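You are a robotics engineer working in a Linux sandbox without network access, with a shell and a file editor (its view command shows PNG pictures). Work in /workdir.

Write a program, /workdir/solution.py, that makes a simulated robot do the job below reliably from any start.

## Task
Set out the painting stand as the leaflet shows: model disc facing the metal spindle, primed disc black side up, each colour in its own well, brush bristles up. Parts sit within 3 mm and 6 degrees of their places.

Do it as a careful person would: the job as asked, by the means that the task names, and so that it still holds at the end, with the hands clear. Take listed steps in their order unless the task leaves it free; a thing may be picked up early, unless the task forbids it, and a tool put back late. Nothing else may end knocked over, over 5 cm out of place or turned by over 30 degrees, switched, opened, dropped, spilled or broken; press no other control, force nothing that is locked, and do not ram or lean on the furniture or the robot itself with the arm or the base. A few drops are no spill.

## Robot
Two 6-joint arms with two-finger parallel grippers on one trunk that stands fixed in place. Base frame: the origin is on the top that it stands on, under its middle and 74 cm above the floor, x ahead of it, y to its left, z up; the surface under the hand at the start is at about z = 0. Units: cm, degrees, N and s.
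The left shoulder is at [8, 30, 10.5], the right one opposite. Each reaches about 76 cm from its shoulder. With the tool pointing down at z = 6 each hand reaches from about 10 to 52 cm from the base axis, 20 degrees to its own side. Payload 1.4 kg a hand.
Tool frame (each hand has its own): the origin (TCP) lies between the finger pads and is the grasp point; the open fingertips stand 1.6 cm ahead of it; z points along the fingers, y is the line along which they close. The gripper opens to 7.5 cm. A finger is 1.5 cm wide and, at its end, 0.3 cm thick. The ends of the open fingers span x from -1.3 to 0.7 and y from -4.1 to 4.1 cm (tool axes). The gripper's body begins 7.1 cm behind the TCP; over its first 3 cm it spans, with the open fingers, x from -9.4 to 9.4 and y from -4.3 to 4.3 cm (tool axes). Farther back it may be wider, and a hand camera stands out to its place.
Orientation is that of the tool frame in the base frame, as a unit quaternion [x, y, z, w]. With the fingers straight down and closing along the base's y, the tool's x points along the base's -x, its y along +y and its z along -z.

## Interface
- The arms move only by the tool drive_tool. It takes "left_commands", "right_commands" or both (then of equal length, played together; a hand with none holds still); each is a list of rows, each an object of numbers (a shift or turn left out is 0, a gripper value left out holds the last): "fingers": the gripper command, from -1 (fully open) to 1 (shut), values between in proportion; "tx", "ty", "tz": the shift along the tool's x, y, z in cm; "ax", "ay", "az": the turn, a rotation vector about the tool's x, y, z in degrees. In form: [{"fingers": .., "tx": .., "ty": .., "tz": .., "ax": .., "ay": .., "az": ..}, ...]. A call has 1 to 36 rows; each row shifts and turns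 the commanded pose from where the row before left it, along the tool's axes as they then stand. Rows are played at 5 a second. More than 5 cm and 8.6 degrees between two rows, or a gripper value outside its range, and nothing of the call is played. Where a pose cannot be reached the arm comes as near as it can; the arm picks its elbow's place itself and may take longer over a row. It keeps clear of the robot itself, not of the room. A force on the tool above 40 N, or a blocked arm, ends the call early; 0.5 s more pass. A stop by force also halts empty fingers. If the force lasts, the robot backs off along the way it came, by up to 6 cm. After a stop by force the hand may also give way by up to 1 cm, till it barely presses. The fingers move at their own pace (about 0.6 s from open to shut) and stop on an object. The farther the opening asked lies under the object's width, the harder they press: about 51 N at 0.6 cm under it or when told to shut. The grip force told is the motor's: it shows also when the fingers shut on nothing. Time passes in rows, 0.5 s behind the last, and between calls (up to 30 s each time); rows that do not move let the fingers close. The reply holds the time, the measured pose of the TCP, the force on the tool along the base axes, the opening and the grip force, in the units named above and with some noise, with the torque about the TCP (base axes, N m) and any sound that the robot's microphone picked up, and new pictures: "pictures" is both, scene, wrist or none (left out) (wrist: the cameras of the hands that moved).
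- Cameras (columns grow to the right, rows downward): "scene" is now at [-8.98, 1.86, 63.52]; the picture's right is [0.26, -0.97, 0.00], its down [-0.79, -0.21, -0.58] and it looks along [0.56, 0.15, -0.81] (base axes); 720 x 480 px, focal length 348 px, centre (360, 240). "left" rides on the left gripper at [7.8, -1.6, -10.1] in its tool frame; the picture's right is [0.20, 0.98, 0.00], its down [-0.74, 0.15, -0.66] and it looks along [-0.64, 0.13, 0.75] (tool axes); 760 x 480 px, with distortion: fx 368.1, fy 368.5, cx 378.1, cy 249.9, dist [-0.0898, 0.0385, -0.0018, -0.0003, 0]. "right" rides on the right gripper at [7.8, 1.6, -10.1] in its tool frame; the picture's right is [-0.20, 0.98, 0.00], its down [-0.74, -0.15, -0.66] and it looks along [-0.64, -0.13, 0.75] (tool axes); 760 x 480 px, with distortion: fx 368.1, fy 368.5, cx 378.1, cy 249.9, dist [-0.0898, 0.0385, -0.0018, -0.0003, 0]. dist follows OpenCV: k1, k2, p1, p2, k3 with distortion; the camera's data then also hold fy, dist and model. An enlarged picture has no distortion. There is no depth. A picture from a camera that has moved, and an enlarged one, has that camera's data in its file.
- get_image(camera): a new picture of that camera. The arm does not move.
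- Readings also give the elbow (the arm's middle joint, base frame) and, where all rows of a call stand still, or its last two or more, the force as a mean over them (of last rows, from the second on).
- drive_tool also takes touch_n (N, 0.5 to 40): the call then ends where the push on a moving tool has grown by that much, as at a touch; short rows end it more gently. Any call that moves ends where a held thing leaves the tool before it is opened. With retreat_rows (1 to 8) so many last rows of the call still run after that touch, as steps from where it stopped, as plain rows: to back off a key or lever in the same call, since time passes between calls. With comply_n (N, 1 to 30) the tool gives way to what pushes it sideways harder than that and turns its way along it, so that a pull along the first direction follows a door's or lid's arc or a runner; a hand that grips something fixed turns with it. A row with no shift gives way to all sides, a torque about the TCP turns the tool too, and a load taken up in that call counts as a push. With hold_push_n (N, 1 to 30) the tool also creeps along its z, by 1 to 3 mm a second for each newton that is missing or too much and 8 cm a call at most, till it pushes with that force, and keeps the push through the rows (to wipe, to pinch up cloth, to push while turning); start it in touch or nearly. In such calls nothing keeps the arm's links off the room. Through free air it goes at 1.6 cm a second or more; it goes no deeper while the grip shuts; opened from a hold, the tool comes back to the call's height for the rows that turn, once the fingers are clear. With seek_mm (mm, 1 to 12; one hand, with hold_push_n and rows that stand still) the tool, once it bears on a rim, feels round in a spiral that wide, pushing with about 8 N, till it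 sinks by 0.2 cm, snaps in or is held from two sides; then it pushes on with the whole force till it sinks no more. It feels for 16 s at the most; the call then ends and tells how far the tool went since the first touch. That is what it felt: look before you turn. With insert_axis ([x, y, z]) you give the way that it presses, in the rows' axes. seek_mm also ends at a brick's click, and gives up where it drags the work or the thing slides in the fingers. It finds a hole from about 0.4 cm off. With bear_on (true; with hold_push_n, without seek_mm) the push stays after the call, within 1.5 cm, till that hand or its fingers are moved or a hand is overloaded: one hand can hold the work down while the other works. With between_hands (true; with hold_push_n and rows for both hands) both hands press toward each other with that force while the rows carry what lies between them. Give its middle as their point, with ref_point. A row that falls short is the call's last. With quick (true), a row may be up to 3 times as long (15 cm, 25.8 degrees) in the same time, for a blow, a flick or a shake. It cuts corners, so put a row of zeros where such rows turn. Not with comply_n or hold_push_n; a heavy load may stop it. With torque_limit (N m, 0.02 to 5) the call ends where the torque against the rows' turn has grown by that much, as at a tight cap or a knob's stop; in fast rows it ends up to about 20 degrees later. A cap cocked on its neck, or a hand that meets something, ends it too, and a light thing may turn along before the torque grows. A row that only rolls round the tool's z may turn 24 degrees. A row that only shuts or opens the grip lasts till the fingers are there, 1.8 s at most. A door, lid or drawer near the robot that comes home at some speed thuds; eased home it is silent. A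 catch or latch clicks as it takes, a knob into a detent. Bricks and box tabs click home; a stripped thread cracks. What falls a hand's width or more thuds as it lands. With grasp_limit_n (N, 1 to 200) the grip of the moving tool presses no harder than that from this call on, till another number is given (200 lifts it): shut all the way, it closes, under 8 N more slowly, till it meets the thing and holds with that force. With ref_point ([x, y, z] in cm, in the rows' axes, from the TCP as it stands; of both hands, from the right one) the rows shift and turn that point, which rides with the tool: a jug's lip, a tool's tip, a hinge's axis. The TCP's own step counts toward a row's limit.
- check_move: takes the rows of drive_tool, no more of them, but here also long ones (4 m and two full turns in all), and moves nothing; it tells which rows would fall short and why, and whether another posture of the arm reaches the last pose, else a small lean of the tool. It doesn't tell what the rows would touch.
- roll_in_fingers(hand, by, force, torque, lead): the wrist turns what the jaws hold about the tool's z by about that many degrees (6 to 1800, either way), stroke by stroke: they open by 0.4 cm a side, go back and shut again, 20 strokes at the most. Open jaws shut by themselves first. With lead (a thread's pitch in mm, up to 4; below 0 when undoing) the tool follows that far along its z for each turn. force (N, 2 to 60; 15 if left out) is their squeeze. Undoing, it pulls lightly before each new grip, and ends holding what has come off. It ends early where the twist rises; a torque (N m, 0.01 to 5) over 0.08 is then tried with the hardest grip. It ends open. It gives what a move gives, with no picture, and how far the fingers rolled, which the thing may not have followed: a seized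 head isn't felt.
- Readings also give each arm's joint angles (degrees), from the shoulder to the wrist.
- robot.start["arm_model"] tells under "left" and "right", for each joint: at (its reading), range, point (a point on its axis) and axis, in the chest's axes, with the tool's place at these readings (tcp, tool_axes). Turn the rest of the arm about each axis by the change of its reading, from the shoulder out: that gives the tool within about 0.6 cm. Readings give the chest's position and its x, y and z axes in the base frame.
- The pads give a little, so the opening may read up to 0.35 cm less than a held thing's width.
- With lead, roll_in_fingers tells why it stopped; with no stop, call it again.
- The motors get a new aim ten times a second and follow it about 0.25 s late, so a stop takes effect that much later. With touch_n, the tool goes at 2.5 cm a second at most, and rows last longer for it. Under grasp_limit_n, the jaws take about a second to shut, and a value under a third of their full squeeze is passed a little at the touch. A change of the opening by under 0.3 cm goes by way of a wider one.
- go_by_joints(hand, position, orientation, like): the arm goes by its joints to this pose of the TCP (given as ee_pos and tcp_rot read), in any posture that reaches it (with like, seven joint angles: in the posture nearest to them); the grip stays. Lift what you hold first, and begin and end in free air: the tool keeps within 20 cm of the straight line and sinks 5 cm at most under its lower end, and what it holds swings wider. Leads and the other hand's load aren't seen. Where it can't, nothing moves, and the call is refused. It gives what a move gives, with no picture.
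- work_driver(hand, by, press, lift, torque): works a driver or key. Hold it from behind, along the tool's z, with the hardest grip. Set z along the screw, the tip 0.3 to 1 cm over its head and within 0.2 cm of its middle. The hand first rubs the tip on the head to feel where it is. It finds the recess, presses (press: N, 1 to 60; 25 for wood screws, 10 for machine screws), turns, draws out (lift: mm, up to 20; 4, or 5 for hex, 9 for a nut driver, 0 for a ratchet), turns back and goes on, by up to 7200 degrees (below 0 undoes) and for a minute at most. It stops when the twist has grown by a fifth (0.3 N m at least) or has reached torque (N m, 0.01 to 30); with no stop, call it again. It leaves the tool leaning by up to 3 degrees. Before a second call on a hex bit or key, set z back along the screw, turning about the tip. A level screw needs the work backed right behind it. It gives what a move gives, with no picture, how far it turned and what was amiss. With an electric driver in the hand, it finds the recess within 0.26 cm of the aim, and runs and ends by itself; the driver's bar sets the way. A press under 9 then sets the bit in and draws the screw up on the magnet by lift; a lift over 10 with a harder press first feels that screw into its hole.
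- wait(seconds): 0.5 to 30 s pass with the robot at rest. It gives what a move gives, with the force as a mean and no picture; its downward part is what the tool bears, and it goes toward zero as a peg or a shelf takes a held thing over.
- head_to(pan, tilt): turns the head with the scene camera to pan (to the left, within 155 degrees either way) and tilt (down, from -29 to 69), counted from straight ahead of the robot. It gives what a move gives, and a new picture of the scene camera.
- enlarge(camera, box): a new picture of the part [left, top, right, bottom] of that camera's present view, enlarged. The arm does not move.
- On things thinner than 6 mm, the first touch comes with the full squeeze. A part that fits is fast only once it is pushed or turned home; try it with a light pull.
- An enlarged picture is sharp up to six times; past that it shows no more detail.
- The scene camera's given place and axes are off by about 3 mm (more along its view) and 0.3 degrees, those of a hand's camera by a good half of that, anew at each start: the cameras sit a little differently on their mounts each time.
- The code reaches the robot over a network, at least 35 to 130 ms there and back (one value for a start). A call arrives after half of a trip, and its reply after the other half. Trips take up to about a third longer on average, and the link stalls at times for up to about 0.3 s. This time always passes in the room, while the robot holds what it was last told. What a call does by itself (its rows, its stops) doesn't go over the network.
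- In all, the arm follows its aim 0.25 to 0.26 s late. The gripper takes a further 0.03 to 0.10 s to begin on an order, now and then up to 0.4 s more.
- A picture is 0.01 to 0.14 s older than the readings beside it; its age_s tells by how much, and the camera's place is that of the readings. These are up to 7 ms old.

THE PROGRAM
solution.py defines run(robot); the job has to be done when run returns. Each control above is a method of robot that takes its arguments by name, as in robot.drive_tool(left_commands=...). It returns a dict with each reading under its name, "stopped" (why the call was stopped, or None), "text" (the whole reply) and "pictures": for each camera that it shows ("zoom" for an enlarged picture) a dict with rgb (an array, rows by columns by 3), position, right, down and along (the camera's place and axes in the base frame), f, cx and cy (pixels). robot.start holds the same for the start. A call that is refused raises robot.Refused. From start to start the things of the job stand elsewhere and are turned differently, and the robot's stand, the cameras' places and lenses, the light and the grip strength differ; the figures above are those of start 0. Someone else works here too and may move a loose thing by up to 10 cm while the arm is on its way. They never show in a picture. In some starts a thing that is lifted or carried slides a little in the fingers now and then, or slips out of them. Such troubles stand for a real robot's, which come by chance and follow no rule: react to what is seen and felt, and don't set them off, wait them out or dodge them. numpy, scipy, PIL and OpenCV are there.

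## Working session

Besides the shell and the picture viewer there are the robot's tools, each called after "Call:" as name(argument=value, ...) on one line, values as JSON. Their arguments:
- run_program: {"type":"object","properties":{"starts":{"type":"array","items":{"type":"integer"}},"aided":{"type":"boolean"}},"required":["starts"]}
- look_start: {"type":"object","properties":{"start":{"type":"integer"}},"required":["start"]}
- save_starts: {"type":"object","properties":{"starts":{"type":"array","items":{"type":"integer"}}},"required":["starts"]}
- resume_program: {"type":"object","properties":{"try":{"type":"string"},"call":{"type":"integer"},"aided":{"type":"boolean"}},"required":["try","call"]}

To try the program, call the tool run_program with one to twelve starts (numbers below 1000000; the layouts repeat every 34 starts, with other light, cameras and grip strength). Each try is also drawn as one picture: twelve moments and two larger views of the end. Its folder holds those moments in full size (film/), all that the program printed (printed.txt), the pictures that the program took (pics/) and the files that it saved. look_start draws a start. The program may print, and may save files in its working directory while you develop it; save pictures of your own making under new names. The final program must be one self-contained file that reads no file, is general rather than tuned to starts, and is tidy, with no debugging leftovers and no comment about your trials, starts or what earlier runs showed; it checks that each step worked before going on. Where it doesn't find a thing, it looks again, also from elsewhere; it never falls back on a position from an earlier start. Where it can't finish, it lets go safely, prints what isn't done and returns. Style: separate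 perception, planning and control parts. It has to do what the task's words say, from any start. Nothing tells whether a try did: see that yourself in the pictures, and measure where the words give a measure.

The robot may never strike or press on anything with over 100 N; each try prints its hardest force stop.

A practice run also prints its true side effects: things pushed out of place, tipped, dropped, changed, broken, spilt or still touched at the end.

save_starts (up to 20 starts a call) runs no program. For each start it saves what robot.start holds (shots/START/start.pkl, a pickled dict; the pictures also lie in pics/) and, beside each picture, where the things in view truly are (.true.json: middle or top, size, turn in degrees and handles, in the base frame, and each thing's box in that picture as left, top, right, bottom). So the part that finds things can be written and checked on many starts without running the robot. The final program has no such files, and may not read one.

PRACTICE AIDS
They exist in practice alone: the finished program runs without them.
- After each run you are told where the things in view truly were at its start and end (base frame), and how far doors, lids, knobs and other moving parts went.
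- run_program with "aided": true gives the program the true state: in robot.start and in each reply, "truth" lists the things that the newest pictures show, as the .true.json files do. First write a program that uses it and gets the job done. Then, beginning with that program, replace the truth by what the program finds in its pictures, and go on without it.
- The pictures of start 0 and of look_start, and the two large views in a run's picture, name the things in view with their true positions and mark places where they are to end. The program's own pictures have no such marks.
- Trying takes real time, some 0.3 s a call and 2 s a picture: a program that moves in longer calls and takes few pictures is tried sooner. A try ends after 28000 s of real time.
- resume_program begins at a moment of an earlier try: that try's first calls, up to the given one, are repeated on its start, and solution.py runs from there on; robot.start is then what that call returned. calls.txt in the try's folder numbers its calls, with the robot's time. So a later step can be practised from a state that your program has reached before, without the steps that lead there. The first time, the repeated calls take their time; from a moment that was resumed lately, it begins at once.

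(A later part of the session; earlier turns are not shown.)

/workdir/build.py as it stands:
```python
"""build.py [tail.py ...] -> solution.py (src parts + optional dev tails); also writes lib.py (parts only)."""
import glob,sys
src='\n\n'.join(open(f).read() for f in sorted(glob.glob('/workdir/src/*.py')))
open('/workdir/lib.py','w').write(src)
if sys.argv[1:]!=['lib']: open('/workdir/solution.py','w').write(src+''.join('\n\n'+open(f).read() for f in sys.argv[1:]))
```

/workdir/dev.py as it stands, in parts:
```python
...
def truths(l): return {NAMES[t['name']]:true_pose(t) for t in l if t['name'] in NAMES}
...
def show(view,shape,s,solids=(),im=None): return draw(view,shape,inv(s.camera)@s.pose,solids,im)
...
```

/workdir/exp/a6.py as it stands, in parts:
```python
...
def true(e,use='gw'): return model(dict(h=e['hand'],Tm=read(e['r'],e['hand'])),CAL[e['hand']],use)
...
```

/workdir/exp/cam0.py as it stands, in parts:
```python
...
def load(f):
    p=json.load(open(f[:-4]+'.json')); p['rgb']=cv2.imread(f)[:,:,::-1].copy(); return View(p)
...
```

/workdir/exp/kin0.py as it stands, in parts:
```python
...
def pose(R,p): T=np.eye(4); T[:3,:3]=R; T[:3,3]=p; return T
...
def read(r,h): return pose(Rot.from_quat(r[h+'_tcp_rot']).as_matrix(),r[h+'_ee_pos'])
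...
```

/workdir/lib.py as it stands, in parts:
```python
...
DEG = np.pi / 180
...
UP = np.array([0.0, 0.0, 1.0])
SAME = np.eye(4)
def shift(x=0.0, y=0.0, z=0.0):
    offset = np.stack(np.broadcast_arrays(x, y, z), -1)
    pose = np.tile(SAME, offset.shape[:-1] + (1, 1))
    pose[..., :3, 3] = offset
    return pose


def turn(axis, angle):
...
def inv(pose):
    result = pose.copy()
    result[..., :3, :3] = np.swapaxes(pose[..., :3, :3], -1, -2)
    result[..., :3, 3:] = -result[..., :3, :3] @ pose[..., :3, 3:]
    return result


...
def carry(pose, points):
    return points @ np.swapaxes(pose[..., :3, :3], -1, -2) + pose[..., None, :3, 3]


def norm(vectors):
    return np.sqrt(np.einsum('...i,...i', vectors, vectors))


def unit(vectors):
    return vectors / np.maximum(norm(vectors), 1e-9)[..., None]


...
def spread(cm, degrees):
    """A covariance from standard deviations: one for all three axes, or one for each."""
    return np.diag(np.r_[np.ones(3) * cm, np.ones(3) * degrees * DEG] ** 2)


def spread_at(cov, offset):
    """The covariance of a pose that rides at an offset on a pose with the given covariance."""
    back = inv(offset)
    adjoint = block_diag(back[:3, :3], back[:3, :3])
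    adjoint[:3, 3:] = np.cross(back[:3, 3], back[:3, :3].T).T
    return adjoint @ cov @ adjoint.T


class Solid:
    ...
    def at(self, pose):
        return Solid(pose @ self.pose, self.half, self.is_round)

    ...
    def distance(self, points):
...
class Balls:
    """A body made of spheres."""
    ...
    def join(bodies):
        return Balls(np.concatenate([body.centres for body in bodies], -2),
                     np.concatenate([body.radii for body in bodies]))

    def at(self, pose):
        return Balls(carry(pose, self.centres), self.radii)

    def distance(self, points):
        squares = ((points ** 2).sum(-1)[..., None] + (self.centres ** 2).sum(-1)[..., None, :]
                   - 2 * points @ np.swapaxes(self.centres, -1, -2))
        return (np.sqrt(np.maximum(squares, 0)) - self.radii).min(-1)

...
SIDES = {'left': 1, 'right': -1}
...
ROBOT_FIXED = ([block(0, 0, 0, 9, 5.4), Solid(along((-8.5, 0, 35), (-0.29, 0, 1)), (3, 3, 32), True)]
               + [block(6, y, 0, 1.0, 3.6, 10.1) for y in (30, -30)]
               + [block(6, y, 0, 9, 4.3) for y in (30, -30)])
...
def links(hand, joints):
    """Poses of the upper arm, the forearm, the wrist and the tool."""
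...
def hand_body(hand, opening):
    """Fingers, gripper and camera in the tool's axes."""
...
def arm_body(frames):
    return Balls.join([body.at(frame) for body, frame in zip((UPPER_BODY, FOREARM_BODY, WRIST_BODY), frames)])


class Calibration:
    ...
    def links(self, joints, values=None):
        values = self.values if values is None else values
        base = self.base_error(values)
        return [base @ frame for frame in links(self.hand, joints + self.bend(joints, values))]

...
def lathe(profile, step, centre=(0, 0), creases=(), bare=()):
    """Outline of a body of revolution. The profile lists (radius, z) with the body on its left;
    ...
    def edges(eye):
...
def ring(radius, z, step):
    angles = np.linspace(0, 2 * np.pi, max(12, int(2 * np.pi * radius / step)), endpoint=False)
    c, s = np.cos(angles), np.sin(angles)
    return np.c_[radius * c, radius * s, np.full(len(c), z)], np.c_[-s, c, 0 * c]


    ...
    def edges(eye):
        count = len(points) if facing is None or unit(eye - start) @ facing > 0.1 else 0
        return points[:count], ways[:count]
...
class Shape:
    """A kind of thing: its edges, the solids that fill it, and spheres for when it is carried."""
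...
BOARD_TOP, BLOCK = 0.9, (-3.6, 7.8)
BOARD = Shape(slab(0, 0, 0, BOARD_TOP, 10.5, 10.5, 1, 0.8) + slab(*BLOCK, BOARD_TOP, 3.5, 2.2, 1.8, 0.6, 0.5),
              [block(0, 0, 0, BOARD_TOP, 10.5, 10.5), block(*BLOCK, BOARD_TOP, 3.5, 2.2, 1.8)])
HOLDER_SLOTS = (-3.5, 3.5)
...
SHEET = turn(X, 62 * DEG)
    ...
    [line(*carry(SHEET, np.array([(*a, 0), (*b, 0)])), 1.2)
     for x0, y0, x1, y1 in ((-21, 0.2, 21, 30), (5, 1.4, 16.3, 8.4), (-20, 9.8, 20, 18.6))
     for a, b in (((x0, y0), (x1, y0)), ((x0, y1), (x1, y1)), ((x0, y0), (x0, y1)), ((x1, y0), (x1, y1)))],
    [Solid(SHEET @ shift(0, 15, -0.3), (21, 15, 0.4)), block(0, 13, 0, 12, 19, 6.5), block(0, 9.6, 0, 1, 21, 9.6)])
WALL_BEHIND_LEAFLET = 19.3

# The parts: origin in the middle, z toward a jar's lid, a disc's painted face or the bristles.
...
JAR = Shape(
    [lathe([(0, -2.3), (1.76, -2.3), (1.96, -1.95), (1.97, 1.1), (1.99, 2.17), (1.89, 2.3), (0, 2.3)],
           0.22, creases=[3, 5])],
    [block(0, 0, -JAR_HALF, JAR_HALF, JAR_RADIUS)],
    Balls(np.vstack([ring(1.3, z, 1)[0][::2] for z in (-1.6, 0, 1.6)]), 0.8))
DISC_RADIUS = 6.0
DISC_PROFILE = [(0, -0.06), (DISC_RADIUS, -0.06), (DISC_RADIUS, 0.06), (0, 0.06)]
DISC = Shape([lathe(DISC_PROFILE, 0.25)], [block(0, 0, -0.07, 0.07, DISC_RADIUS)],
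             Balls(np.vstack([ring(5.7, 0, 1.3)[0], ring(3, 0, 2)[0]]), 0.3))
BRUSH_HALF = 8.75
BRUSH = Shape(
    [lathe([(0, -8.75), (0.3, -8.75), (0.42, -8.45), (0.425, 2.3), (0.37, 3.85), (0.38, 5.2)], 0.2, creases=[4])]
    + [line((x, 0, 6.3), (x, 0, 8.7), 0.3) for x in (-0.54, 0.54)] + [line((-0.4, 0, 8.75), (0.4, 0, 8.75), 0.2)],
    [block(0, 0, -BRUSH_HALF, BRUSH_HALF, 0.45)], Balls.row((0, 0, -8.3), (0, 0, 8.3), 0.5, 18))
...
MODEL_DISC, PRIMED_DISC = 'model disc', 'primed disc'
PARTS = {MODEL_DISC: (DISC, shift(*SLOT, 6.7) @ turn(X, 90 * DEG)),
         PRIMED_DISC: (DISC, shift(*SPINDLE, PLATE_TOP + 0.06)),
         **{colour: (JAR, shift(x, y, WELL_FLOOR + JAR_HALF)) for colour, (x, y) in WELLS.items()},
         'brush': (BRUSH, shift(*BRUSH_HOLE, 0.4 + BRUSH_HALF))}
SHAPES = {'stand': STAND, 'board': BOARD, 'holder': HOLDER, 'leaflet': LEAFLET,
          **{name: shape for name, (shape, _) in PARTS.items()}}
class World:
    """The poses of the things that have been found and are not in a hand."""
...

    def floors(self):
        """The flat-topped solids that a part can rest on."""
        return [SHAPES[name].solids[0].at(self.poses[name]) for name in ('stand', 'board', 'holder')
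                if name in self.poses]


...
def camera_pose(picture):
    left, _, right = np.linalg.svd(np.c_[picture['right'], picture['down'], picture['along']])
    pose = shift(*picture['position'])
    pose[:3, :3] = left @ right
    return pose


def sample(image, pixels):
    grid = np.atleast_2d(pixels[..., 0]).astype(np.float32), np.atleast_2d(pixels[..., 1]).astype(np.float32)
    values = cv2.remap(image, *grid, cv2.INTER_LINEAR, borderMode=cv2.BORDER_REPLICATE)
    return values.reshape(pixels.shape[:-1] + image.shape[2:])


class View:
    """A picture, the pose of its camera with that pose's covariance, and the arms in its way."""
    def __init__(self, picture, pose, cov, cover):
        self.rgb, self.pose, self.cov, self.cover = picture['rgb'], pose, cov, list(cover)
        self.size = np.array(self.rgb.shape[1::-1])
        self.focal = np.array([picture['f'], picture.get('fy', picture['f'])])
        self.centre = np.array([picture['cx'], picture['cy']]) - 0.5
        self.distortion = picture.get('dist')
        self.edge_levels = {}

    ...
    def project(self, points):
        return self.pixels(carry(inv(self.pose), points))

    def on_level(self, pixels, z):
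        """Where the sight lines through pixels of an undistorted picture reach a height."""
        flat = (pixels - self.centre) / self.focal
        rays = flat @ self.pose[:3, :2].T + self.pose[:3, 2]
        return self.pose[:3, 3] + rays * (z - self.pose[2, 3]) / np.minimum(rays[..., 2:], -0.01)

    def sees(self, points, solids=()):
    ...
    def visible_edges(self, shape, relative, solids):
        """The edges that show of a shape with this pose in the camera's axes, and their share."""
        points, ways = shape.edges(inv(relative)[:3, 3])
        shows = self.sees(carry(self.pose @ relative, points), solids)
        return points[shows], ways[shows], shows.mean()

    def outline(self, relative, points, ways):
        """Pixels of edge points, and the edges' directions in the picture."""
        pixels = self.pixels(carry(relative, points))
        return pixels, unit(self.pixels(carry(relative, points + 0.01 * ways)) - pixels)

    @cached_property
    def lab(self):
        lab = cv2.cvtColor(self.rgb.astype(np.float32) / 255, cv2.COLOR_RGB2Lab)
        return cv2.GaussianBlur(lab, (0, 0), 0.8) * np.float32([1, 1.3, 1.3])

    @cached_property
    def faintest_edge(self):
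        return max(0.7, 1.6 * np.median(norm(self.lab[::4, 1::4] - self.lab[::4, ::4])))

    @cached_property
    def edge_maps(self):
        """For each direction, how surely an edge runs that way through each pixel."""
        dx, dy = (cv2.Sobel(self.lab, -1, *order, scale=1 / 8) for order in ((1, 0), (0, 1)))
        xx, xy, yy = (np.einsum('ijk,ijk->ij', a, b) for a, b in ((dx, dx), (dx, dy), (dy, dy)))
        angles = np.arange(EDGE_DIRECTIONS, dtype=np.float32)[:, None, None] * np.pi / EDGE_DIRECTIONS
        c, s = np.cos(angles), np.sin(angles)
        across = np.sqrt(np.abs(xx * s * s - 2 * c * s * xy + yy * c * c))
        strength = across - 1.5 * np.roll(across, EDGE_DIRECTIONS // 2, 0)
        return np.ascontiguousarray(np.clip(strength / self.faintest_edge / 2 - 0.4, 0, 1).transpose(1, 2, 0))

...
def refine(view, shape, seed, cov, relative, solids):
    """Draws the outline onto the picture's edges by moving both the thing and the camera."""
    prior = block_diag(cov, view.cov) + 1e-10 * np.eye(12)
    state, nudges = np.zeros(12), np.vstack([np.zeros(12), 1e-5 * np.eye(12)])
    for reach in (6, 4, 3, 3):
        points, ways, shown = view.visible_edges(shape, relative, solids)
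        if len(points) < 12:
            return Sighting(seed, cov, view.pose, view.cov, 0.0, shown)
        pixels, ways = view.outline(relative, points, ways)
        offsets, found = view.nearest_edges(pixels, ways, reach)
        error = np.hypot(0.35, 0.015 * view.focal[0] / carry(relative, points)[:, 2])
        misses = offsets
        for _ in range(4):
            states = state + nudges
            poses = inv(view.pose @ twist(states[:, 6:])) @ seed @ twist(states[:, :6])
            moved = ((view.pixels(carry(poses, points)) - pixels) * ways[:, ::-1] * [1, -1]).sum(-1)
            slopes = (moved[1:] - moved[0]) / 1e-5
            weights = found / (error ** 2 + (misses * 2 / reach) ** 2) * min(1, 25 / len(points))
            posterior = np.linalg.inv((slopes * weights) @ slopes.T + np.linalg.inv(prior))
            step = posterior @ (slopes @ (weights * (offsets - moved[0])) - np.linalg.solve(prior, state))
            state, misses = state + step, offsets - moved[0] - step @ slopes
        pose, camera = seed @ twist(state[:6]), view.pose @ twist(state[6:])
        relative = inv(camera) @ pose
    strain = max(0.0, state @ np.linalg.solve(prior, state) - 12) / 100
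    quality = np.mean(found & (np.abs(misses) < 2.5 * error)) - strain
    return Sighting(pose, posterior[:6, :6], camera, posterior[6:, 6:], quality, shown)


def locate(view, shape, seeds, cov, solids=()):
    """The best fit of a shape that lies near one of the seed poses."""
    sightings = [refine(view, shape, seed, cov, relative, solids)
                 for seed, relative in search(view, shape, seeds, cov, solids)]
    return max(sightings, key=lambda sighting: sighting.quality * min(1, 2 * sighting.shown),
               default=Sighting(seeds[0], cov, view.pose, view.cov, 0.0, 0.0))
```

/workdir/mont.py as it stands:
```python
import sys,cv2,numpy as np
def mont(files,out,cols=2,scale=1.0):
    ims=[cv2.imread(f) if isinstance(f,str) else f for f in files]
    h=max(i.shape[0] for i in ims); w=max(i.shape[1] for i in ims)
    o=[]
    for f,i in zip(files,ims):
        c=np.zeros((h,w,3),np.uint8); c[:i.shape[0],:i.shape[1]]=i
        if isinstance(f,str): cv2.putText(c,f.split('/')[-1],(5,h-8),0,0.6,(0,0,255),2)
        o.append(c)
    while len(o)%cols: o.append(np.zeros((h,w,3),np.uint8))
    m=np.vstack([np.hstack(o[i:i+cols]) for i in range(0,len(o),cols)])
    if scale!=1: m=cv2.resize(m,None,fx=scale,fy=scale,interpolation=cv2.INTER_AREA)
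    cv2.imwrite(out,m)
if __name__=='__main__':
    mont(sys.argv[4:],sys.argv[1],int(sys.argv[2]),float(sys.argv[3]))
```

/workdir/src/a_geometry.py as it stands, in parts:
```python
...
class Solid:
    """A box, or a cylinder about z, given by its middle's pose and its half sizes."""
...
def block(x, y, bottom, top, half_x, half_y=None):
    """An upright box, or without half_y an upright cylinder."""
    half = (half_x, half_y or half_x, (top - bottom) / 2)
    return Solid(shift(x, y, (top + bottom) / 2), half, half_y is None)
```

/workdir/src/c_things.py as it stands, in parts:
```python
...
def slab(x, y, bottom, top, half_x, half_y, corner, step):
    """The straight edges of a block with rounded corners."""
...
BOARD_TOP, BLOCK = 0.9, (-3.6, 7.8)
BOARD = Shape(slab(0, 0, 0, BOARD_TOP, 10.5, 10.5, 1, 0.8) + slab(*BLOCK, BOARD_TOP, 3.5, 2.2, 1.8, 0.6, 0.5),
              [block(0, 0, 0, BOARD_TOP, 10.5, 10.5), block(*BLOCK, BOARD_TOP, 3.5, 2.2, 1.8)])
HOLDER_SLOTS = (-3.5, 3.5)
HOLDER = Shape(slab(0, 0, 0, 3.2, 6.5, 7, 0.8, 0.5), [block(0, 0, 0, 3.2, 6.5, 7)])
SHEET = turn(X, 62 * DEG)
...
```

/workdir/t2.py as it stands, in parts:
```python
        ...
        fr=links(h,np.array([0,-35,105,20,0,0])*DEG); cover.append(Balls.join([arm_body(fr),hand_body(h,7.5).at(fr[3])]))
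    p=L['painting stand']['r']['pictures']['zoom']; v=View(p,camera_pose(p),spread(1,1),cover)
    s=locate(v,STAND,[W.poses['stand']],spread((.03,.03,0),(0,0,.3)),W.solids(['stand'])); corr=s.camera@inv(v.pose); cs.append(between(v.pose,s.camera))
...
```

View /workdir/v/m.png

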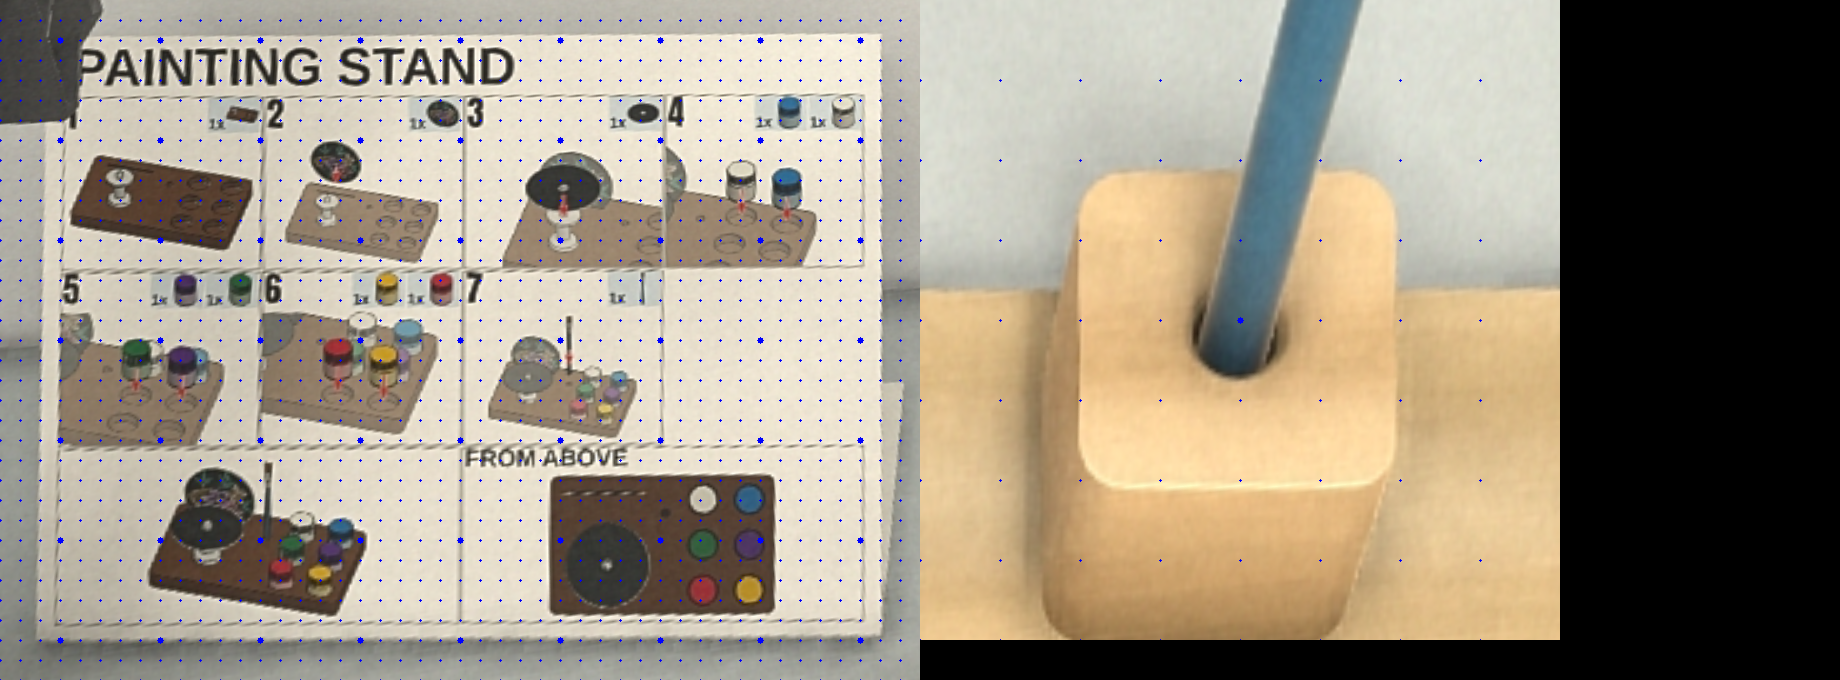

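```bash
cd /workdir && python3 - <<'E'
import re
f='src/c_things.py'; s=open(f).read()
s=s.replace("BOARD_TOP, 3.5, 2.2, 1.8, 0.6, 0.5)","BOARD_TOP, 3.5, 2, 2, 0.6, 0.4)").replace("BOARD_TOP, 3.5, 2.2, 1.8)])","BOARD_TOP, 3.5, 2, 2)])")
s=s.replace("((-21, 0.2, 21, 30), (5, 1.4, 16.3, 8.4), (-20, 9.8, 20, 18.6))","((-21, 0.1, 21, 30.3), (4.5, 1.3, 15.7, 8.2), (-20.1, 9.7, 20.1, 18.5))")
s=s.replace("""[lathe([(0, -2.3), (1.76, -2.3), (1.96, -1.95), (1.97, 1.1), (1.99, 2.17), (1.89, 2.3), (0, 2.3)],
           0.22, creases=[3, 5])]""","""[lathe([(0, -2.3), (1.78, -2.3), (1.975, -1.93), (1.975, 1.1), (1.99, 2.05), (1.925, 2.31), (0, 2.31)],
           0.22, creases=[3, 5], bare=[4])]""")
s=s.replace("""DISC_PROFILE = [(0, -0.06), (DISC_RADIUS, -0.06), (DISC_RADIUS, 0.06), (0, 0.06)]
DISC = Shape([lathe(DISC_PROFILE, 0.25)], [block""","""DISC = Shape([lathe([(0, -0.03), (5.975, -0.03), (5.975, 0.03), (0, 0.03)], 0.25)],
             [block""")
s=s.replace("WALL_BEHIND_LEAFLET = 19.3\n","TOP_VIEW_PANEL = SHEET @ shift(10.1, 4.75)\n")
open(f,'w').write(s)
f='src/d_fitting.py'; s=open(f).read()
s=s.replace("quality = np.mean(found & (np.abs(misses) < 2.5 * error)) - strain","quality = np.mean(found / (1 + (misses / error / 2) ** 4)) - strain")
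s=s.replace("""            maps = cv2.resize(self.edge_maps, tuple(self.size // cell), interpolation=cv2.INTER_LINEAR) if not level \\
                else np.dstack([cv2.resize(part, tuple(self.size // cell), interpolation=cv2.INTER_AREA)
                                for part in np.dsplit(self.edge_maps, 2)])
""","""            maps = np.dstack([cv2.resize(one, tuple(self.size // cell), interpolation=cv2.INTER_AREA)
                              for one in self.edge_maps])
""").replace("np.ascontiguousarray(np.clip(strength / self.faintest_edge / 2 - 0.4, 0, 1).transpose(1, 2, 0))","np.clip(strength / self.faintest_edge / 2 - 0.4, 0, 1)")
open(f,'w').write(s)
E
cat > src/e_survey.py <<'E'
# ======================================================================================
# Perception: finding the things from the head
# ======================================================================================

# Hue, its tolerance, and the ranges of saturation and brightness, the table counting as grey 0.7.
TINTS = {'stand': (22, 14, (0.25, 0.7), (0.1, 0.58)), 'board': (35, 12, (0.23, 0.58), (0.55, 2)),
         'blue': (206, 18, (0.45, 1), (0.2, 2)), 'green': (142, 25, (0.33, 1), (0.15, 2)),
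         'violet': (270, 25, (0.33, 1), (0.15, 2)), 'red': (354, 14, (0.48, 1), (0.3, 2)),
         'yellow': (47, 12, (0.58, 1), (0.45, 2))}
TINTS.update(holder=TINTS['board'], leaflet=TINTS['stand'], brush=TINTS['blue'])
CELL = 0.8
TABLE_GRID = np.stack(np.meshgrid(np.arange(-12, 73, CELL), np.arange(-82, 75, CELL), [0.0], indexing='ij'), -1)[:, :, 0]
ON_TABLE = spread((1.5, 1.5, 0.03), (0.05, 0.05, 6))
JAR_ATTITUDES = np.concatenate([turn(Z, np.arange(count) * 2 * np.pi / count) @ turn(X, tilt * DEG)
                                for tilt, count in ((0, 2), (18, 5), (90, 10))])
END_OVER_END = turn(X, np.pi)


def tinted(hsv, name):
    hue, tolerance, saturation, brightness = TINTS[name]
    h, s, v = np.moveaxis(hsv, -1, 0)
    return ((np.abs((h - hue + 180) % 360 - 180) < tolerance)
            & (s >= saturation[0]) & (s <= saturation[1]) & (v > brightness[0]) & (v < brightness[1]))


def believable(sighting, name):
    return sighting.quality > (0.5 if name == 'leaflet' else 0.68) and sighting.shown > 0.3


class Surveyor:
    """Keeps the world up to date with the head's camera, whose view of the stand defines the world's axes."""

    def __init__(self, robot, world, arms):
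        self.robot, self.world, self.arms = robot, world, arms
        self.correction, self.cov = SAME, spread((0.2, 0.2, 0.4), 0.25)
        self.overview, self.last_seen = None, {}

    def view(self, picture):
        cover = [arm.body() for arm in self.arms]
        return View(picture, camera_pose(picture) @ self.correction, self.cov, cover)

    def take_overview(self):
        view = self.overview = self.view(self.robot.get_image(camera='scene')['pictures']['scene'])
        bare = TABLE_GRID[(np.abs(TABLE_GRID[..., X] - 6) < 7) & (np.abs(TABLE_GRID[..., Y]) < 19)]
        view.balance_on(bare[view.sees(bare, ROBOT_FIXED)])

    def close_up(self, name, pose):
        """An enlarged view of a thing that is about there."""
        view = self.overview
        pixels = view.project(carry(pose, SHAPES[name].edges((inv(pose) @ view.pose)[:3, 3])[0]))
        half = np.array([3, 2]) * int(np.clip(np.max((np.ptp(pixels, axis=0) + 24) / (6, 4)), 20, view.size[1] // 4))
        middle = np.clip((pixels.min(0) + pixels.max(0)) / 2, half, view.size - half).astype(int)
        reply = self.robot.enlarge(camera='scene', box=np.r_[middle - half, middle + half].tolist())
        return self.view(reply['pictures']['zoom'])

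    def survey(self):
        """Finds what is new or has moved. Gives the names of the things that are nowhere to be seen."""
        self.take_overview()
        held = [arm.part for arm in self.arms]
        stale = [name for name in SHAPES if name not in held and not self.looks_unmoved(name)]
        before = {name: self.world.poses.pop(name, None) for name in stale}
        # A second round finds what the things found in the first one partly hide.
        for name in stale + stale:
            if name not in self.world.poses:
                self.find(name, before[name])
        return [name for name in stale if name not in self.world.poses]

    def looks_unmoved(self, name):
        if name not in self.world.poses or self.world.poses[name] is not self.last_seen[name][0]:
            return False
        (pose, then), now = self.last_seen[name], self.overview
        points, ways, shown = now.visible_edges(SHAPES[name], inv(now.pose) @ pose, self.world.solids([name]) + then.cover)
        if shown < 0.2:
            return True
        colours = []
        for view in (then, now):
            pixels, slants = view.outline(inv(view.pose) @ pose, points, ways)
            colours.append(sample(view.colours, pixels + slants[:, ::-1] * [[[1.5, -1.5]], [[-1.5, 1.5]]]))
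        return np.mean(norm(colours[0] - colours[1]) > 0.12) < 0.12

    def find(self, name, before):
        shape, solids = SHAPES[name], self.world.solids([name])
        for seeds, cov in self.guesses(name, before):
            view = self.close_up(name, seeds[0])
            sighting = locate(view, shape, seeds, cov, solids)
            if shape is JAR:
                sighting = self.lid_end(view, sighting, solids)
            if believable(sighting, name) and self.has_its_colours(name, view, sighting.pose, solids):
                if name == 'stand' and not self.last_seen:
                    self.correction, self.cov = inv(view.pose) @ sighting.camera, spread(0.02, 0.02)
                    self.overview.pose, self.overview.cov = sighting.camera, self.cov
                self.world.poses[name], self.last_seen[name] = sighting.pose, (sighting.pose, self.overview)
                return

    def guesses(self, name, before):
        """Sets of poses near which the thing may be, each with their covariance."""
        poses, shape = self.world.poses, SHAPES[name]
        if name not in PARTS:
            yield from self.rough_guesses(name)
            return
        if before is not None:
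            yield [before], spread(0.3, 3)
        if shape is JAR:
            for pixel, spot in self.peaks(name, 3.6, 1.3, 4):
                floor = self.world.floor_at(spot)
                middle = self.overview.on_level(pixel, floor + 2.8) - 0.55 * UP
                yield shift(*middle) @ JAR_ATTITUDES, spread(0.5, (9, 9, 0))
        if shape is DISC and 'holder' in poses:
            for y in HOLDER_SLOTS:
                foot = poses['holder'] @ shift(0, y, 1)
                if (inv(foot) @ self.overview.pose)[Y, 3] > 0:
                    foot = foot @ turn(Z, np.pi)
                upright = shift(z=DISC_RADIUS) @ turn(X, 90 * DEG)
                yield [foot @ upright], spread_at(spread(0.15, (3, 0, 1)), upright)
        if shape is BRUSH and 'board' in poses:
            yield [poses['board'] @ shift(*BLOCK, 1.1 + BRUSH_HALF)], spread_at(spread(0.1, 4), shift(z=BRUSH_HALF))

    def rough_guesses(self, name):
        """Where the overview shows one of the large things."""
        if name == 'leaflet':
            spots = self.peaks(name, TOP_VIEW_PANEL[Z, 3], 3, 5)
            attitudes = turn(Z, np.arange(-126, -50, 12) * DEG) @ shift(*-TOP_VIEW_PANEL[:2, 3])
        else:
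            body = SHAPES[name].solids[0]
            spots = self.peaks(name, 2 * body.half[Z], 0.7 * body.half[X], 3)
            attitudes = turn(Z, np.arange(0, 360, 12) * DEG)
        sightings = [locate(self.overview, SHAPES[name], shift(*spot[:2]) @ attitudes, ON_TABLE * 2,
                            self.world.solids([name])) for _, spot in spots]
        quarters = turn(Z, np.arange(1 if name == 'leaflet' else 4) * np.pi / 2)
        for sighting in sorted(sightings, key=lambda found: -found.quality * min(1, 2 * found.shown))[:2]:
            yield sighting.pose @ quarters, spread((0.5, 0.5, 0.05), (0.1, 0.1, 2))

    def peaks(self, name, z, radius, count):
        """The free places where the overview shows most of a thing's colour: pixels, and points at height z."""
        view, grid = self.overview, TABLE_GRID + z * UP
        hsv = sample(view.hsv, view.project(grid))
        if name == 'white':
            around = cv2.morphologyEx(hsv[..., 2], cv2.MORPH_OPEN, np.ones((11, 11)))
            mask = (hsv[..., 1] < 0.14) * np.clip(hsv[..., 2] - np.maximum(around - 0.1, 0.72), 0, 0.15) / 0.15
        else:
            mask = tinted(hsv, name) * 1.0
        others = [other for other in SHAPES if other == name or name in PARTS and other in FLOORS]
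        mask[mask > 0] *= view.sees(grid[mask > 0], self.world.solids(others))
        score = cv2.GaussianBlur(mask, (0, 0), radius / CELL, borderType=cv2.BORDER_CONSTANT)
        score *= np.clip(1.8 - norm(grid - (25, 0, 0)) / 70, 0.3, 1)
        spots = []
        while len(spots) < count and score.max() > 0.06:
            spot = grid[np.unravel_index(score.argmax(), score.shape)]
            spots.append((view.project(spot[None])[0], spot))
            score[norm(grid - spot) < 3 * radius] = 0
        return spots

    @staticmethod
    def lid_end(view, sighting, solids):
        """A jar's outline is nearly the same both ways round: this takes the way that fits better."""
        turned = locate(view, JAR, [sighting.pose @ END_OVER_END], spread(0.2, (2, 2, 0)), solids)
        return max(sighting, turned, key=lambda found: found.quality + 0.05 * found.pose[Z, Z])

    def has_its_colours(self, name, view, pose, solids):
        shape = SHAPES[name]
        eye = (inv(pose) @ view.pose)[:3, 3]
        if shape is JAR:
            lid = carry(pose, ring(1.2, 1.8, 0.3)[0])
            hsv = sample(self.overview.hsv, self.overview.project(lid))[view.sees(lid, solids)]
            return np.sum(hsv[:, 1] < 0.2 if name == 'white' else tinted(hsv, name)) > 0.4 * len(hsv)
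        if shape is DISC and unit(eye)[Z] > 0.1:
            face = carry(pose, np.vstack([ring(radius, 0, 0.3)[0] for radius in (2, 3, 4, 5)]))
            lab = sample(view.lab, view.project(face))[view.sees(face, solids)]
            return len(lab) > 20 and (np.mean(norm(lab - np.median(lab, 0)) > 20) > 0.12) == (name == MODEL_DISC)
        return True
E
python3 - <<'E'
f='/workdir/src/d_fitting.py'; s=open(f).read()
s=s.replace("""    @cached_property
    def lab(self):""","""    def balance_on(self, points):
        \"\"\"Takes the colour that shows at these points of the table as a light grey.\"\"\"
        grey = np.median(sample(self.rgb, self.project(points)) if len(points) else self.rgb.reshape(-1, 3), 0)
        self.colours = cv2.GaussianBlur((self.rgb * 0.7 / grey).astype(np.float32), (0, 0), 0.8)
        self.hsv = cv2.cvtColor(self.colours, cv2.COLOR_RGB2HSV)

    @cached_property
    def lab(self):""").replace("self.edge_levels = {}","self.edge_levels, self.colours, self.hsv = {}, None, None")
open(f,'w').write(s)
f='/workdir/src/c_things.py'; s=open(f).read()
i=s.index("    def floors(self):")
s=s[:i]+'''    def floor_at(self, point):
        """The height of what a part would rest on there."""
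        slabs = [SHAPES[name].solids[0].at(self.poses[name]) for name in FLOORS if name in self.poses]
        return max([2 * one.half[Z] for one in slabs if one.distance(np.r_[point[:2], 0.5]) < 0], default=0.0)
'''
s=s.replace("SHAPES = {'stand'","FLOORS = ('stand', 'board', 'holder')\nSHAPES = {'stand'")
open(f,'w').write(s)
E
python3 build.py lib
cat >> dev.py <<'E'
class FakeArm:
    part=None
    def __init__(s,h,q): s.hand,s.joints=h,q
    def body(s): fr=links(s.hand,s.joints); return Balls.join([arm_body(fr),hand_body(s.hand,7.5).at(fr[3])])
class FakeRobot:
    """overview + stored zooms; enlarge composes from the sharpest stored pictures"""
    def __init__(s,scene,zooms=()): s.scene,s.zooms,s.n=scene,sorted(zooms,key=lambda p:p['f']),0
    def get_image(s,camera): return {'pictures':{'scene':s.scene}}
    def enlarge(s,camera,box):
        s.n+=1; k=720/(box[2]-box[0]); p=dict(s.scene); p['f']*=k; p['cx']=(p['cx']-box[0])*k; p['cy']=(p['cy']-box[1])*k
        for z in sorted(s.zooms,key=lambda z:np.hypot(z['cx']-360-(p['cx']-360)*z['f']/p['f'],z['cy']-240-(p['cy']-240)*z['f']/p['f'])):
            r=z['f']/p['f']
            if .5<r<1.2 and np.hypot(z['cx']-360-(p['cx']-360)*r,z['cy']-240-(p['cy']-240)*r)<110: return {'pictures':{'zoom':z}}
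        p['rgb']=cv2.resize(s.scene['rgb'][box[1]:box[3],box[0]:box[2]],(720,480),interpolation=cv2.INTER_CUBIC); return {'pictures':{'zoom':p}}
E
cat > t3.py <<'E'
from dev import *
import lib
Q={}
ob=lib.believable
def bel(s,n): Q.setdefault(n,[]).append(round(float(s.quality),2)); return ob(s,n)
lib.believable=bel
ol=Surveyor.lid_end; FL=[]
def le(view,s,so):
    t=locate(view,JAR,[s.pose@END_OVER_END],spread(.2,(2,2,0)),so)
    if abs(s.pose[2,2])<.3: FL.append((round(float(s.quality),2),round(float(t.quality),2)))
    return ol(view,s,so)
Surveyor.lid_end=staticmethod(le)
for st in map(int,sys.argv[1:]):
    log=pickle.load(open(f'runs/007_start{st}/log.pkl','rb')); L={e['tag']:e for e in log}; Q.clear(); FL.clear()
    T={**truths(json.load(open(f'shots/{st%34}/pics/000_scene.true.json'))['things']),**truths(L['scene']['r']['truth'])}
    R=FakeRobot(L['scene']['r']['pictures']['scene'],[e['r']['pictures']['zoom'] for e in log if 'zoom' in e['r'].get('pictures',{})])
    W=World(); S=Surveyor(R,W,[FakeArm(h,np.array([0,-35,105,20,0,0])*DEG) for h in SIDES]); t0=time.time()
    miss=S.survey()
    print(st,miss,R.n,round(time.time()-t0),FL,' | '.join(f"{n[:3]} {' '.join(map(str,Q[n]))} {norm(p[:3,3]-T[n][:3,3]):.1f} {np.degrees(np.arccos(np.clip(p[:3,2 if n in PARTS else 0]@T[n][:3,2 if n in PARTS else 0],-1,1))):.0f}" for n,p in W.poses.items() if n in T))
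E
export OMP_NUM_THREADS=1; (python3 t3.py 35 40 47 48 52 & python3 t3.py 54 55 59 60 66; wait)
```

```text
35 ['holder', 'leaflet', 'model disc', 'primed disc', 'white'] 24 19 [(0.4, 0.23), (0.4, 0.27), (0.34, 0.18), (0.52, 0.43), (0.4, 0.23), (0.4, 0.27), (0.34, 0.18), (0.52, 0.43)] sta 0.98 0.2 0 | boa 0.85 0.3 1 | blu 0.9 0.4 1 | gre 0.9 0.3 1 | vio 0.89 0.2 1 | red 0.88 0.3 1 | yel 0.89 0.4 1 | bru 0.94 0.3 0
40 ['board', 'holder', 'leaflet', 'model disc', 'primed disc', 'white', 'brush'] 29 23 [(0.39, 0.26), (0.41, 0.26), (0.34, 0.26), (0.45, 0.22), (0.33, 0.38), (0.4, 0.36), (0.39, 0.26), (0.41, 0.26), (0.34, 0.26), (0.45, 0.22)] sta 0.98 0.4 0 | blu 0.88 0.5 1 | gre 0.86 0.4 1 | vio 0.85 0.6 22 | red 0.6 0.38 0.4 0.81 2.5 143 | yel 0.87 0.6 0
47 ['holder', 'leaflet', 'model disc', 'primed disc', 'white'] 26 18 [(0.41, 0.32), (0.37, 0.25), (0.94, 0.72), (0.41, 0.32), (0.37, 0.25)] sta 0.98 0.5 1 | blu 0.87 0.6 1 | gre 0.91 0.5 1 | vio 0.88 0.4 1 | red 0.85 0.4 0 | yel 0.94 0.7 0 | boa 0.67 0.14 0.69 0.4 0 | bru 0.96 0.5 0
48 ['leaflet', 'white'] 24 18 [(0.33, 0.24), (0.3, 0.28), (0.24, 0.22), (0.33, 0.24), (0.3, 0.28), (0.24, 0.22)] sta 0.98 0.3 0 | boa 0.87 0.4 0 | hol 0.71 0.3 0 | mod 1.0 0.98 0.3 0 | pri 1.0 0.3 0 | blu 0.88 0.4 1 | gre 0.89 0.4 1 | vio 0.85 0.4 1 | red 0.89 0.6 32 | yel 0.9 0.4 1 | bru 0.94 0.3 3
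52 ['leaflet', 'model disc', 'primed disc', 'white'] 29 19 [(0.1, 0.27), (0.26, 0.22), (0.1, 0.27), (0.26, 0.22)] sta 0.96 0.3 0 | boa 0.9 0.3 0 | hol 0.7 56.8 96 | blu 0.86 0.6 8 | gre 0.87 0.4 1 | vio 0.9 0.3 1 | red 0.89 0.3 1 | yel 0.92 0.3 1 | bru 0.96 0.4 0
54 ['board', 'leaflet', 'white', 'green', 'red', 'brush'] 36 26 [(0.28, 0.14), (0.26, 0.22), (0.29, 0.27), (0.28, 0.22), (0.29, 0.31), (0.37, 0.31), (0.34, 0.42), (0.43, 0.4), (0.28, 0.14), (0.26, 0.22), (0.29, 0.27), (0.28, 0.22), (0.29, 0.31), (0.37, 0.31), (0.34, 0.42), (0.43, 0.4)] sta 0.96 0.2 0 | hol 0.79 0.2 180 | mod 1.0 0.3 0 | pri 1.0 1.0 0.3 0 | blu 0.88 0.3 1 | vio 0.82 0.4 1 | yel 0.83 0.4 0
55 ['leaflet', 'white', 'blue'] 27 22 [(0.39, 0.45), (0.4, 0.47), (0.43, 0.36), (0.38, 0.37), (0.39, 0.45), (0.4, 0.47), (0.43, 0.36), (0.38, 0.37)] sta 0.96 0.3 0 | boa 0.86 0.3 0 | hol 0.71 0.3 0 | mod 0.98 0.98 0.3 0 | pri 0.98 0.2 0 | gre 0.92 0.3 1 | vio 0.86 0.6 1 | red 0.89 0.3 1 | yel 0.9 0.3 1 | bru 0.93 0.3 0
59 ['leaflet', 'white'] 24 18 [(0.4, 0.46), (0.36, 0.31), (0.4, 0.46), (0.36, 0.31)] sta 0.96 0.4 1 | boa 0.73 0.5 0 | hol 0.78 0.4 180 | mod 0.98 0.4 0 | pri 0.98 0.99 0.4 0 | blu 0.9 0.6 1 | gre 0.87 0.5 1 | vio 0.89 0.5 1 | red 0.78 0.5 1 | yel 0.88 0.6 1 | bru 0.88 0.5 0
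60 ['holder', 'leaflet', 'model disc', 'primed disc', 'white'] 25 19 [(0.34, 0.33), (0.46, 0.45), (0.38, 0.33), (0.34, 0.33), (0.46, 0.45), (0.38, 0.33)] sta 0.97 0.3 0 | blu 0.89 0.4 1 | gre 0.88 0.4 1 | vio 0.92 0.3 1 | red 0.91 0.4 1 | yel 0.92 0.4 1 | boa 0.67 0.72 0.4 0 | bru 0.96 0.4 0
66 ['leaflet', 'white'] 24 19 [(0.33, 0.33), (0.26, 0.24), (0.27, 0.36), (0.95, 0.69), (0.33, 0.33), (0.26, 0.24), (0.27, 0.36)] sta 0.97 0.2 0 | boa 0.82 0.3 0 | hol 0.74 0.3 179 | mod 0.98 0.3 1 | pri 0.98 0.99 0.3 1 | blu 0.95 0.1 1 | gre 0.91 0.1 0 | vio 0.88 0.2 1 | red 0.83 0.6 1 | yel 0.88 0.3 1 | bru 0.93 0.3 0
```

```bash
cd /workdir && python3 - <<'E'
f='/workdir/src/e_survey.py'; s=open(f).read()
s=s.replace("np.clip(hsv[..., 2] - np.maximum(around - 0.1, 0.72), 0, 0.15) / 0.15","np.clip((hsv[..., 2] - np.maximum(around, 0.7) - 0.02) / 0.08, 0, 1)")
s=s.replace("""        others = [other for other in SHAPES if other == name or name in PARTS and other in FLOORS]
        mask[mask > 0] *= view.sees(grid[mask > 0], self.world.solids(others))
""","""        ends = grid if name in PARTS else view.on_level(view.project(grid), 0.1)
        mask[mask > 0] *= view.sees(ends[mask > 0], self.world.solids([name]))
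""")
s=s.replace("(0.5 if name == 'leaflet' else 0.68)","(0.68 if name in PARTS else 0.55)")
open(f,'w').write(s)
f='/workdir/src/c_things.py'; s=open(f).read()
s=s.replace("HOLDER = Shape(slab(0, 0, 0, 3.2, 6.5, 7, 0.8, 0.5), [block(0, 0, 0, 3.2, 6.5, 7)])","""HOLDER = Shape(slab(0, 0, 0, 3.2, 6.5, 7, 0.8, 0.5), [block(0, 0, 0, 3.2, 6.5, 7)],
               own_cover=[Solid(shift(0, y, 7) @ turn(X, 90 * DEG), (6, 6, 0.4), True) for y in HOLDER_SLOTS])""")
s=s.replace("block(*BLOCK, BOARD_TOP, 3.5, 2, 2)])","BLOCK_SOLID], own_cover=[BLOCK_SOLID])").replace("BOARD = Shape","BLOCK_SOLID = block(*BLOCK, BOARD_TOP, 3.5, 2, 2)\nBOARD = Shape")
open(f,'w').write(s)
E
python3 build.py lib
python3 - <<'E'
s=open('/workdir/t3.py').read()
s=s.replace("for st in map","""oloc=lib.locate; IM=[]; import os
def loc(view,shape,seeds,cov,solids=()):
    r=oloc(view,shape,seeds,cov,solids)
    if shape is SHAPES.get(os.environ.get('SH')): im=show(view,shape,r,solids); cv2.putText(im,f'{r.quality:.2f} {r.shown:.2f}',(5,25),0,.9,(255,0,0),2); IM.append(im)
    return r
lib.locate=loc
for st in map""").replace("round(time.time()-t0),FL,","round(time.time()-t0),[f for f in FL if max(f)>.6],")+"if IM: mont(IM[:12],'v/m.png',4,.65)\n"
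open('/workdir/t3.py','w').write(s)
E
export OMP_NUM_THREADS=1; SH=red python3 t3.py 40; cp v/m.png v/m2.png; SH=leaflet python3 t3.py 52
```

```text
40 [] 16 12 [] sta 0.98 0.4 0 | boa 0.62 0.4 0 | hol 0.87 0.6 179 | lea 0.74 0.5 0 | mod 0.94 0.6 1 | pri 0.94 1.0 0.6 1 | whi 0.5 0.57 0.7 0.9 3 | blu 0.88 0.5 1 | gre 0.86 0.4 1 | vio 0.84 0.6 21 | red 0.8 0.5 1 | yel 0.87 0.7 0 | bru 0.95 0.5 0
52 [] 15 12 [(0.9, 0.71)] sta 0.96 0.3 0 | boa 0.92 0.3 0 | hol 0.85 0.2 180 | lea 0.72 0.3 0 | mod 0.93 0.2 1 | pri 0.93 0.99 0.1 0 | whi 0.45 0.9 0.3 2 | blu 0.86 0.6 8 | gre 0.87 0.4 1 | vio 0.9 0.3 1 | red 0.89 0.3 1 | yel 0.91 0.2 1 | bru 0.96 0.4 0
```

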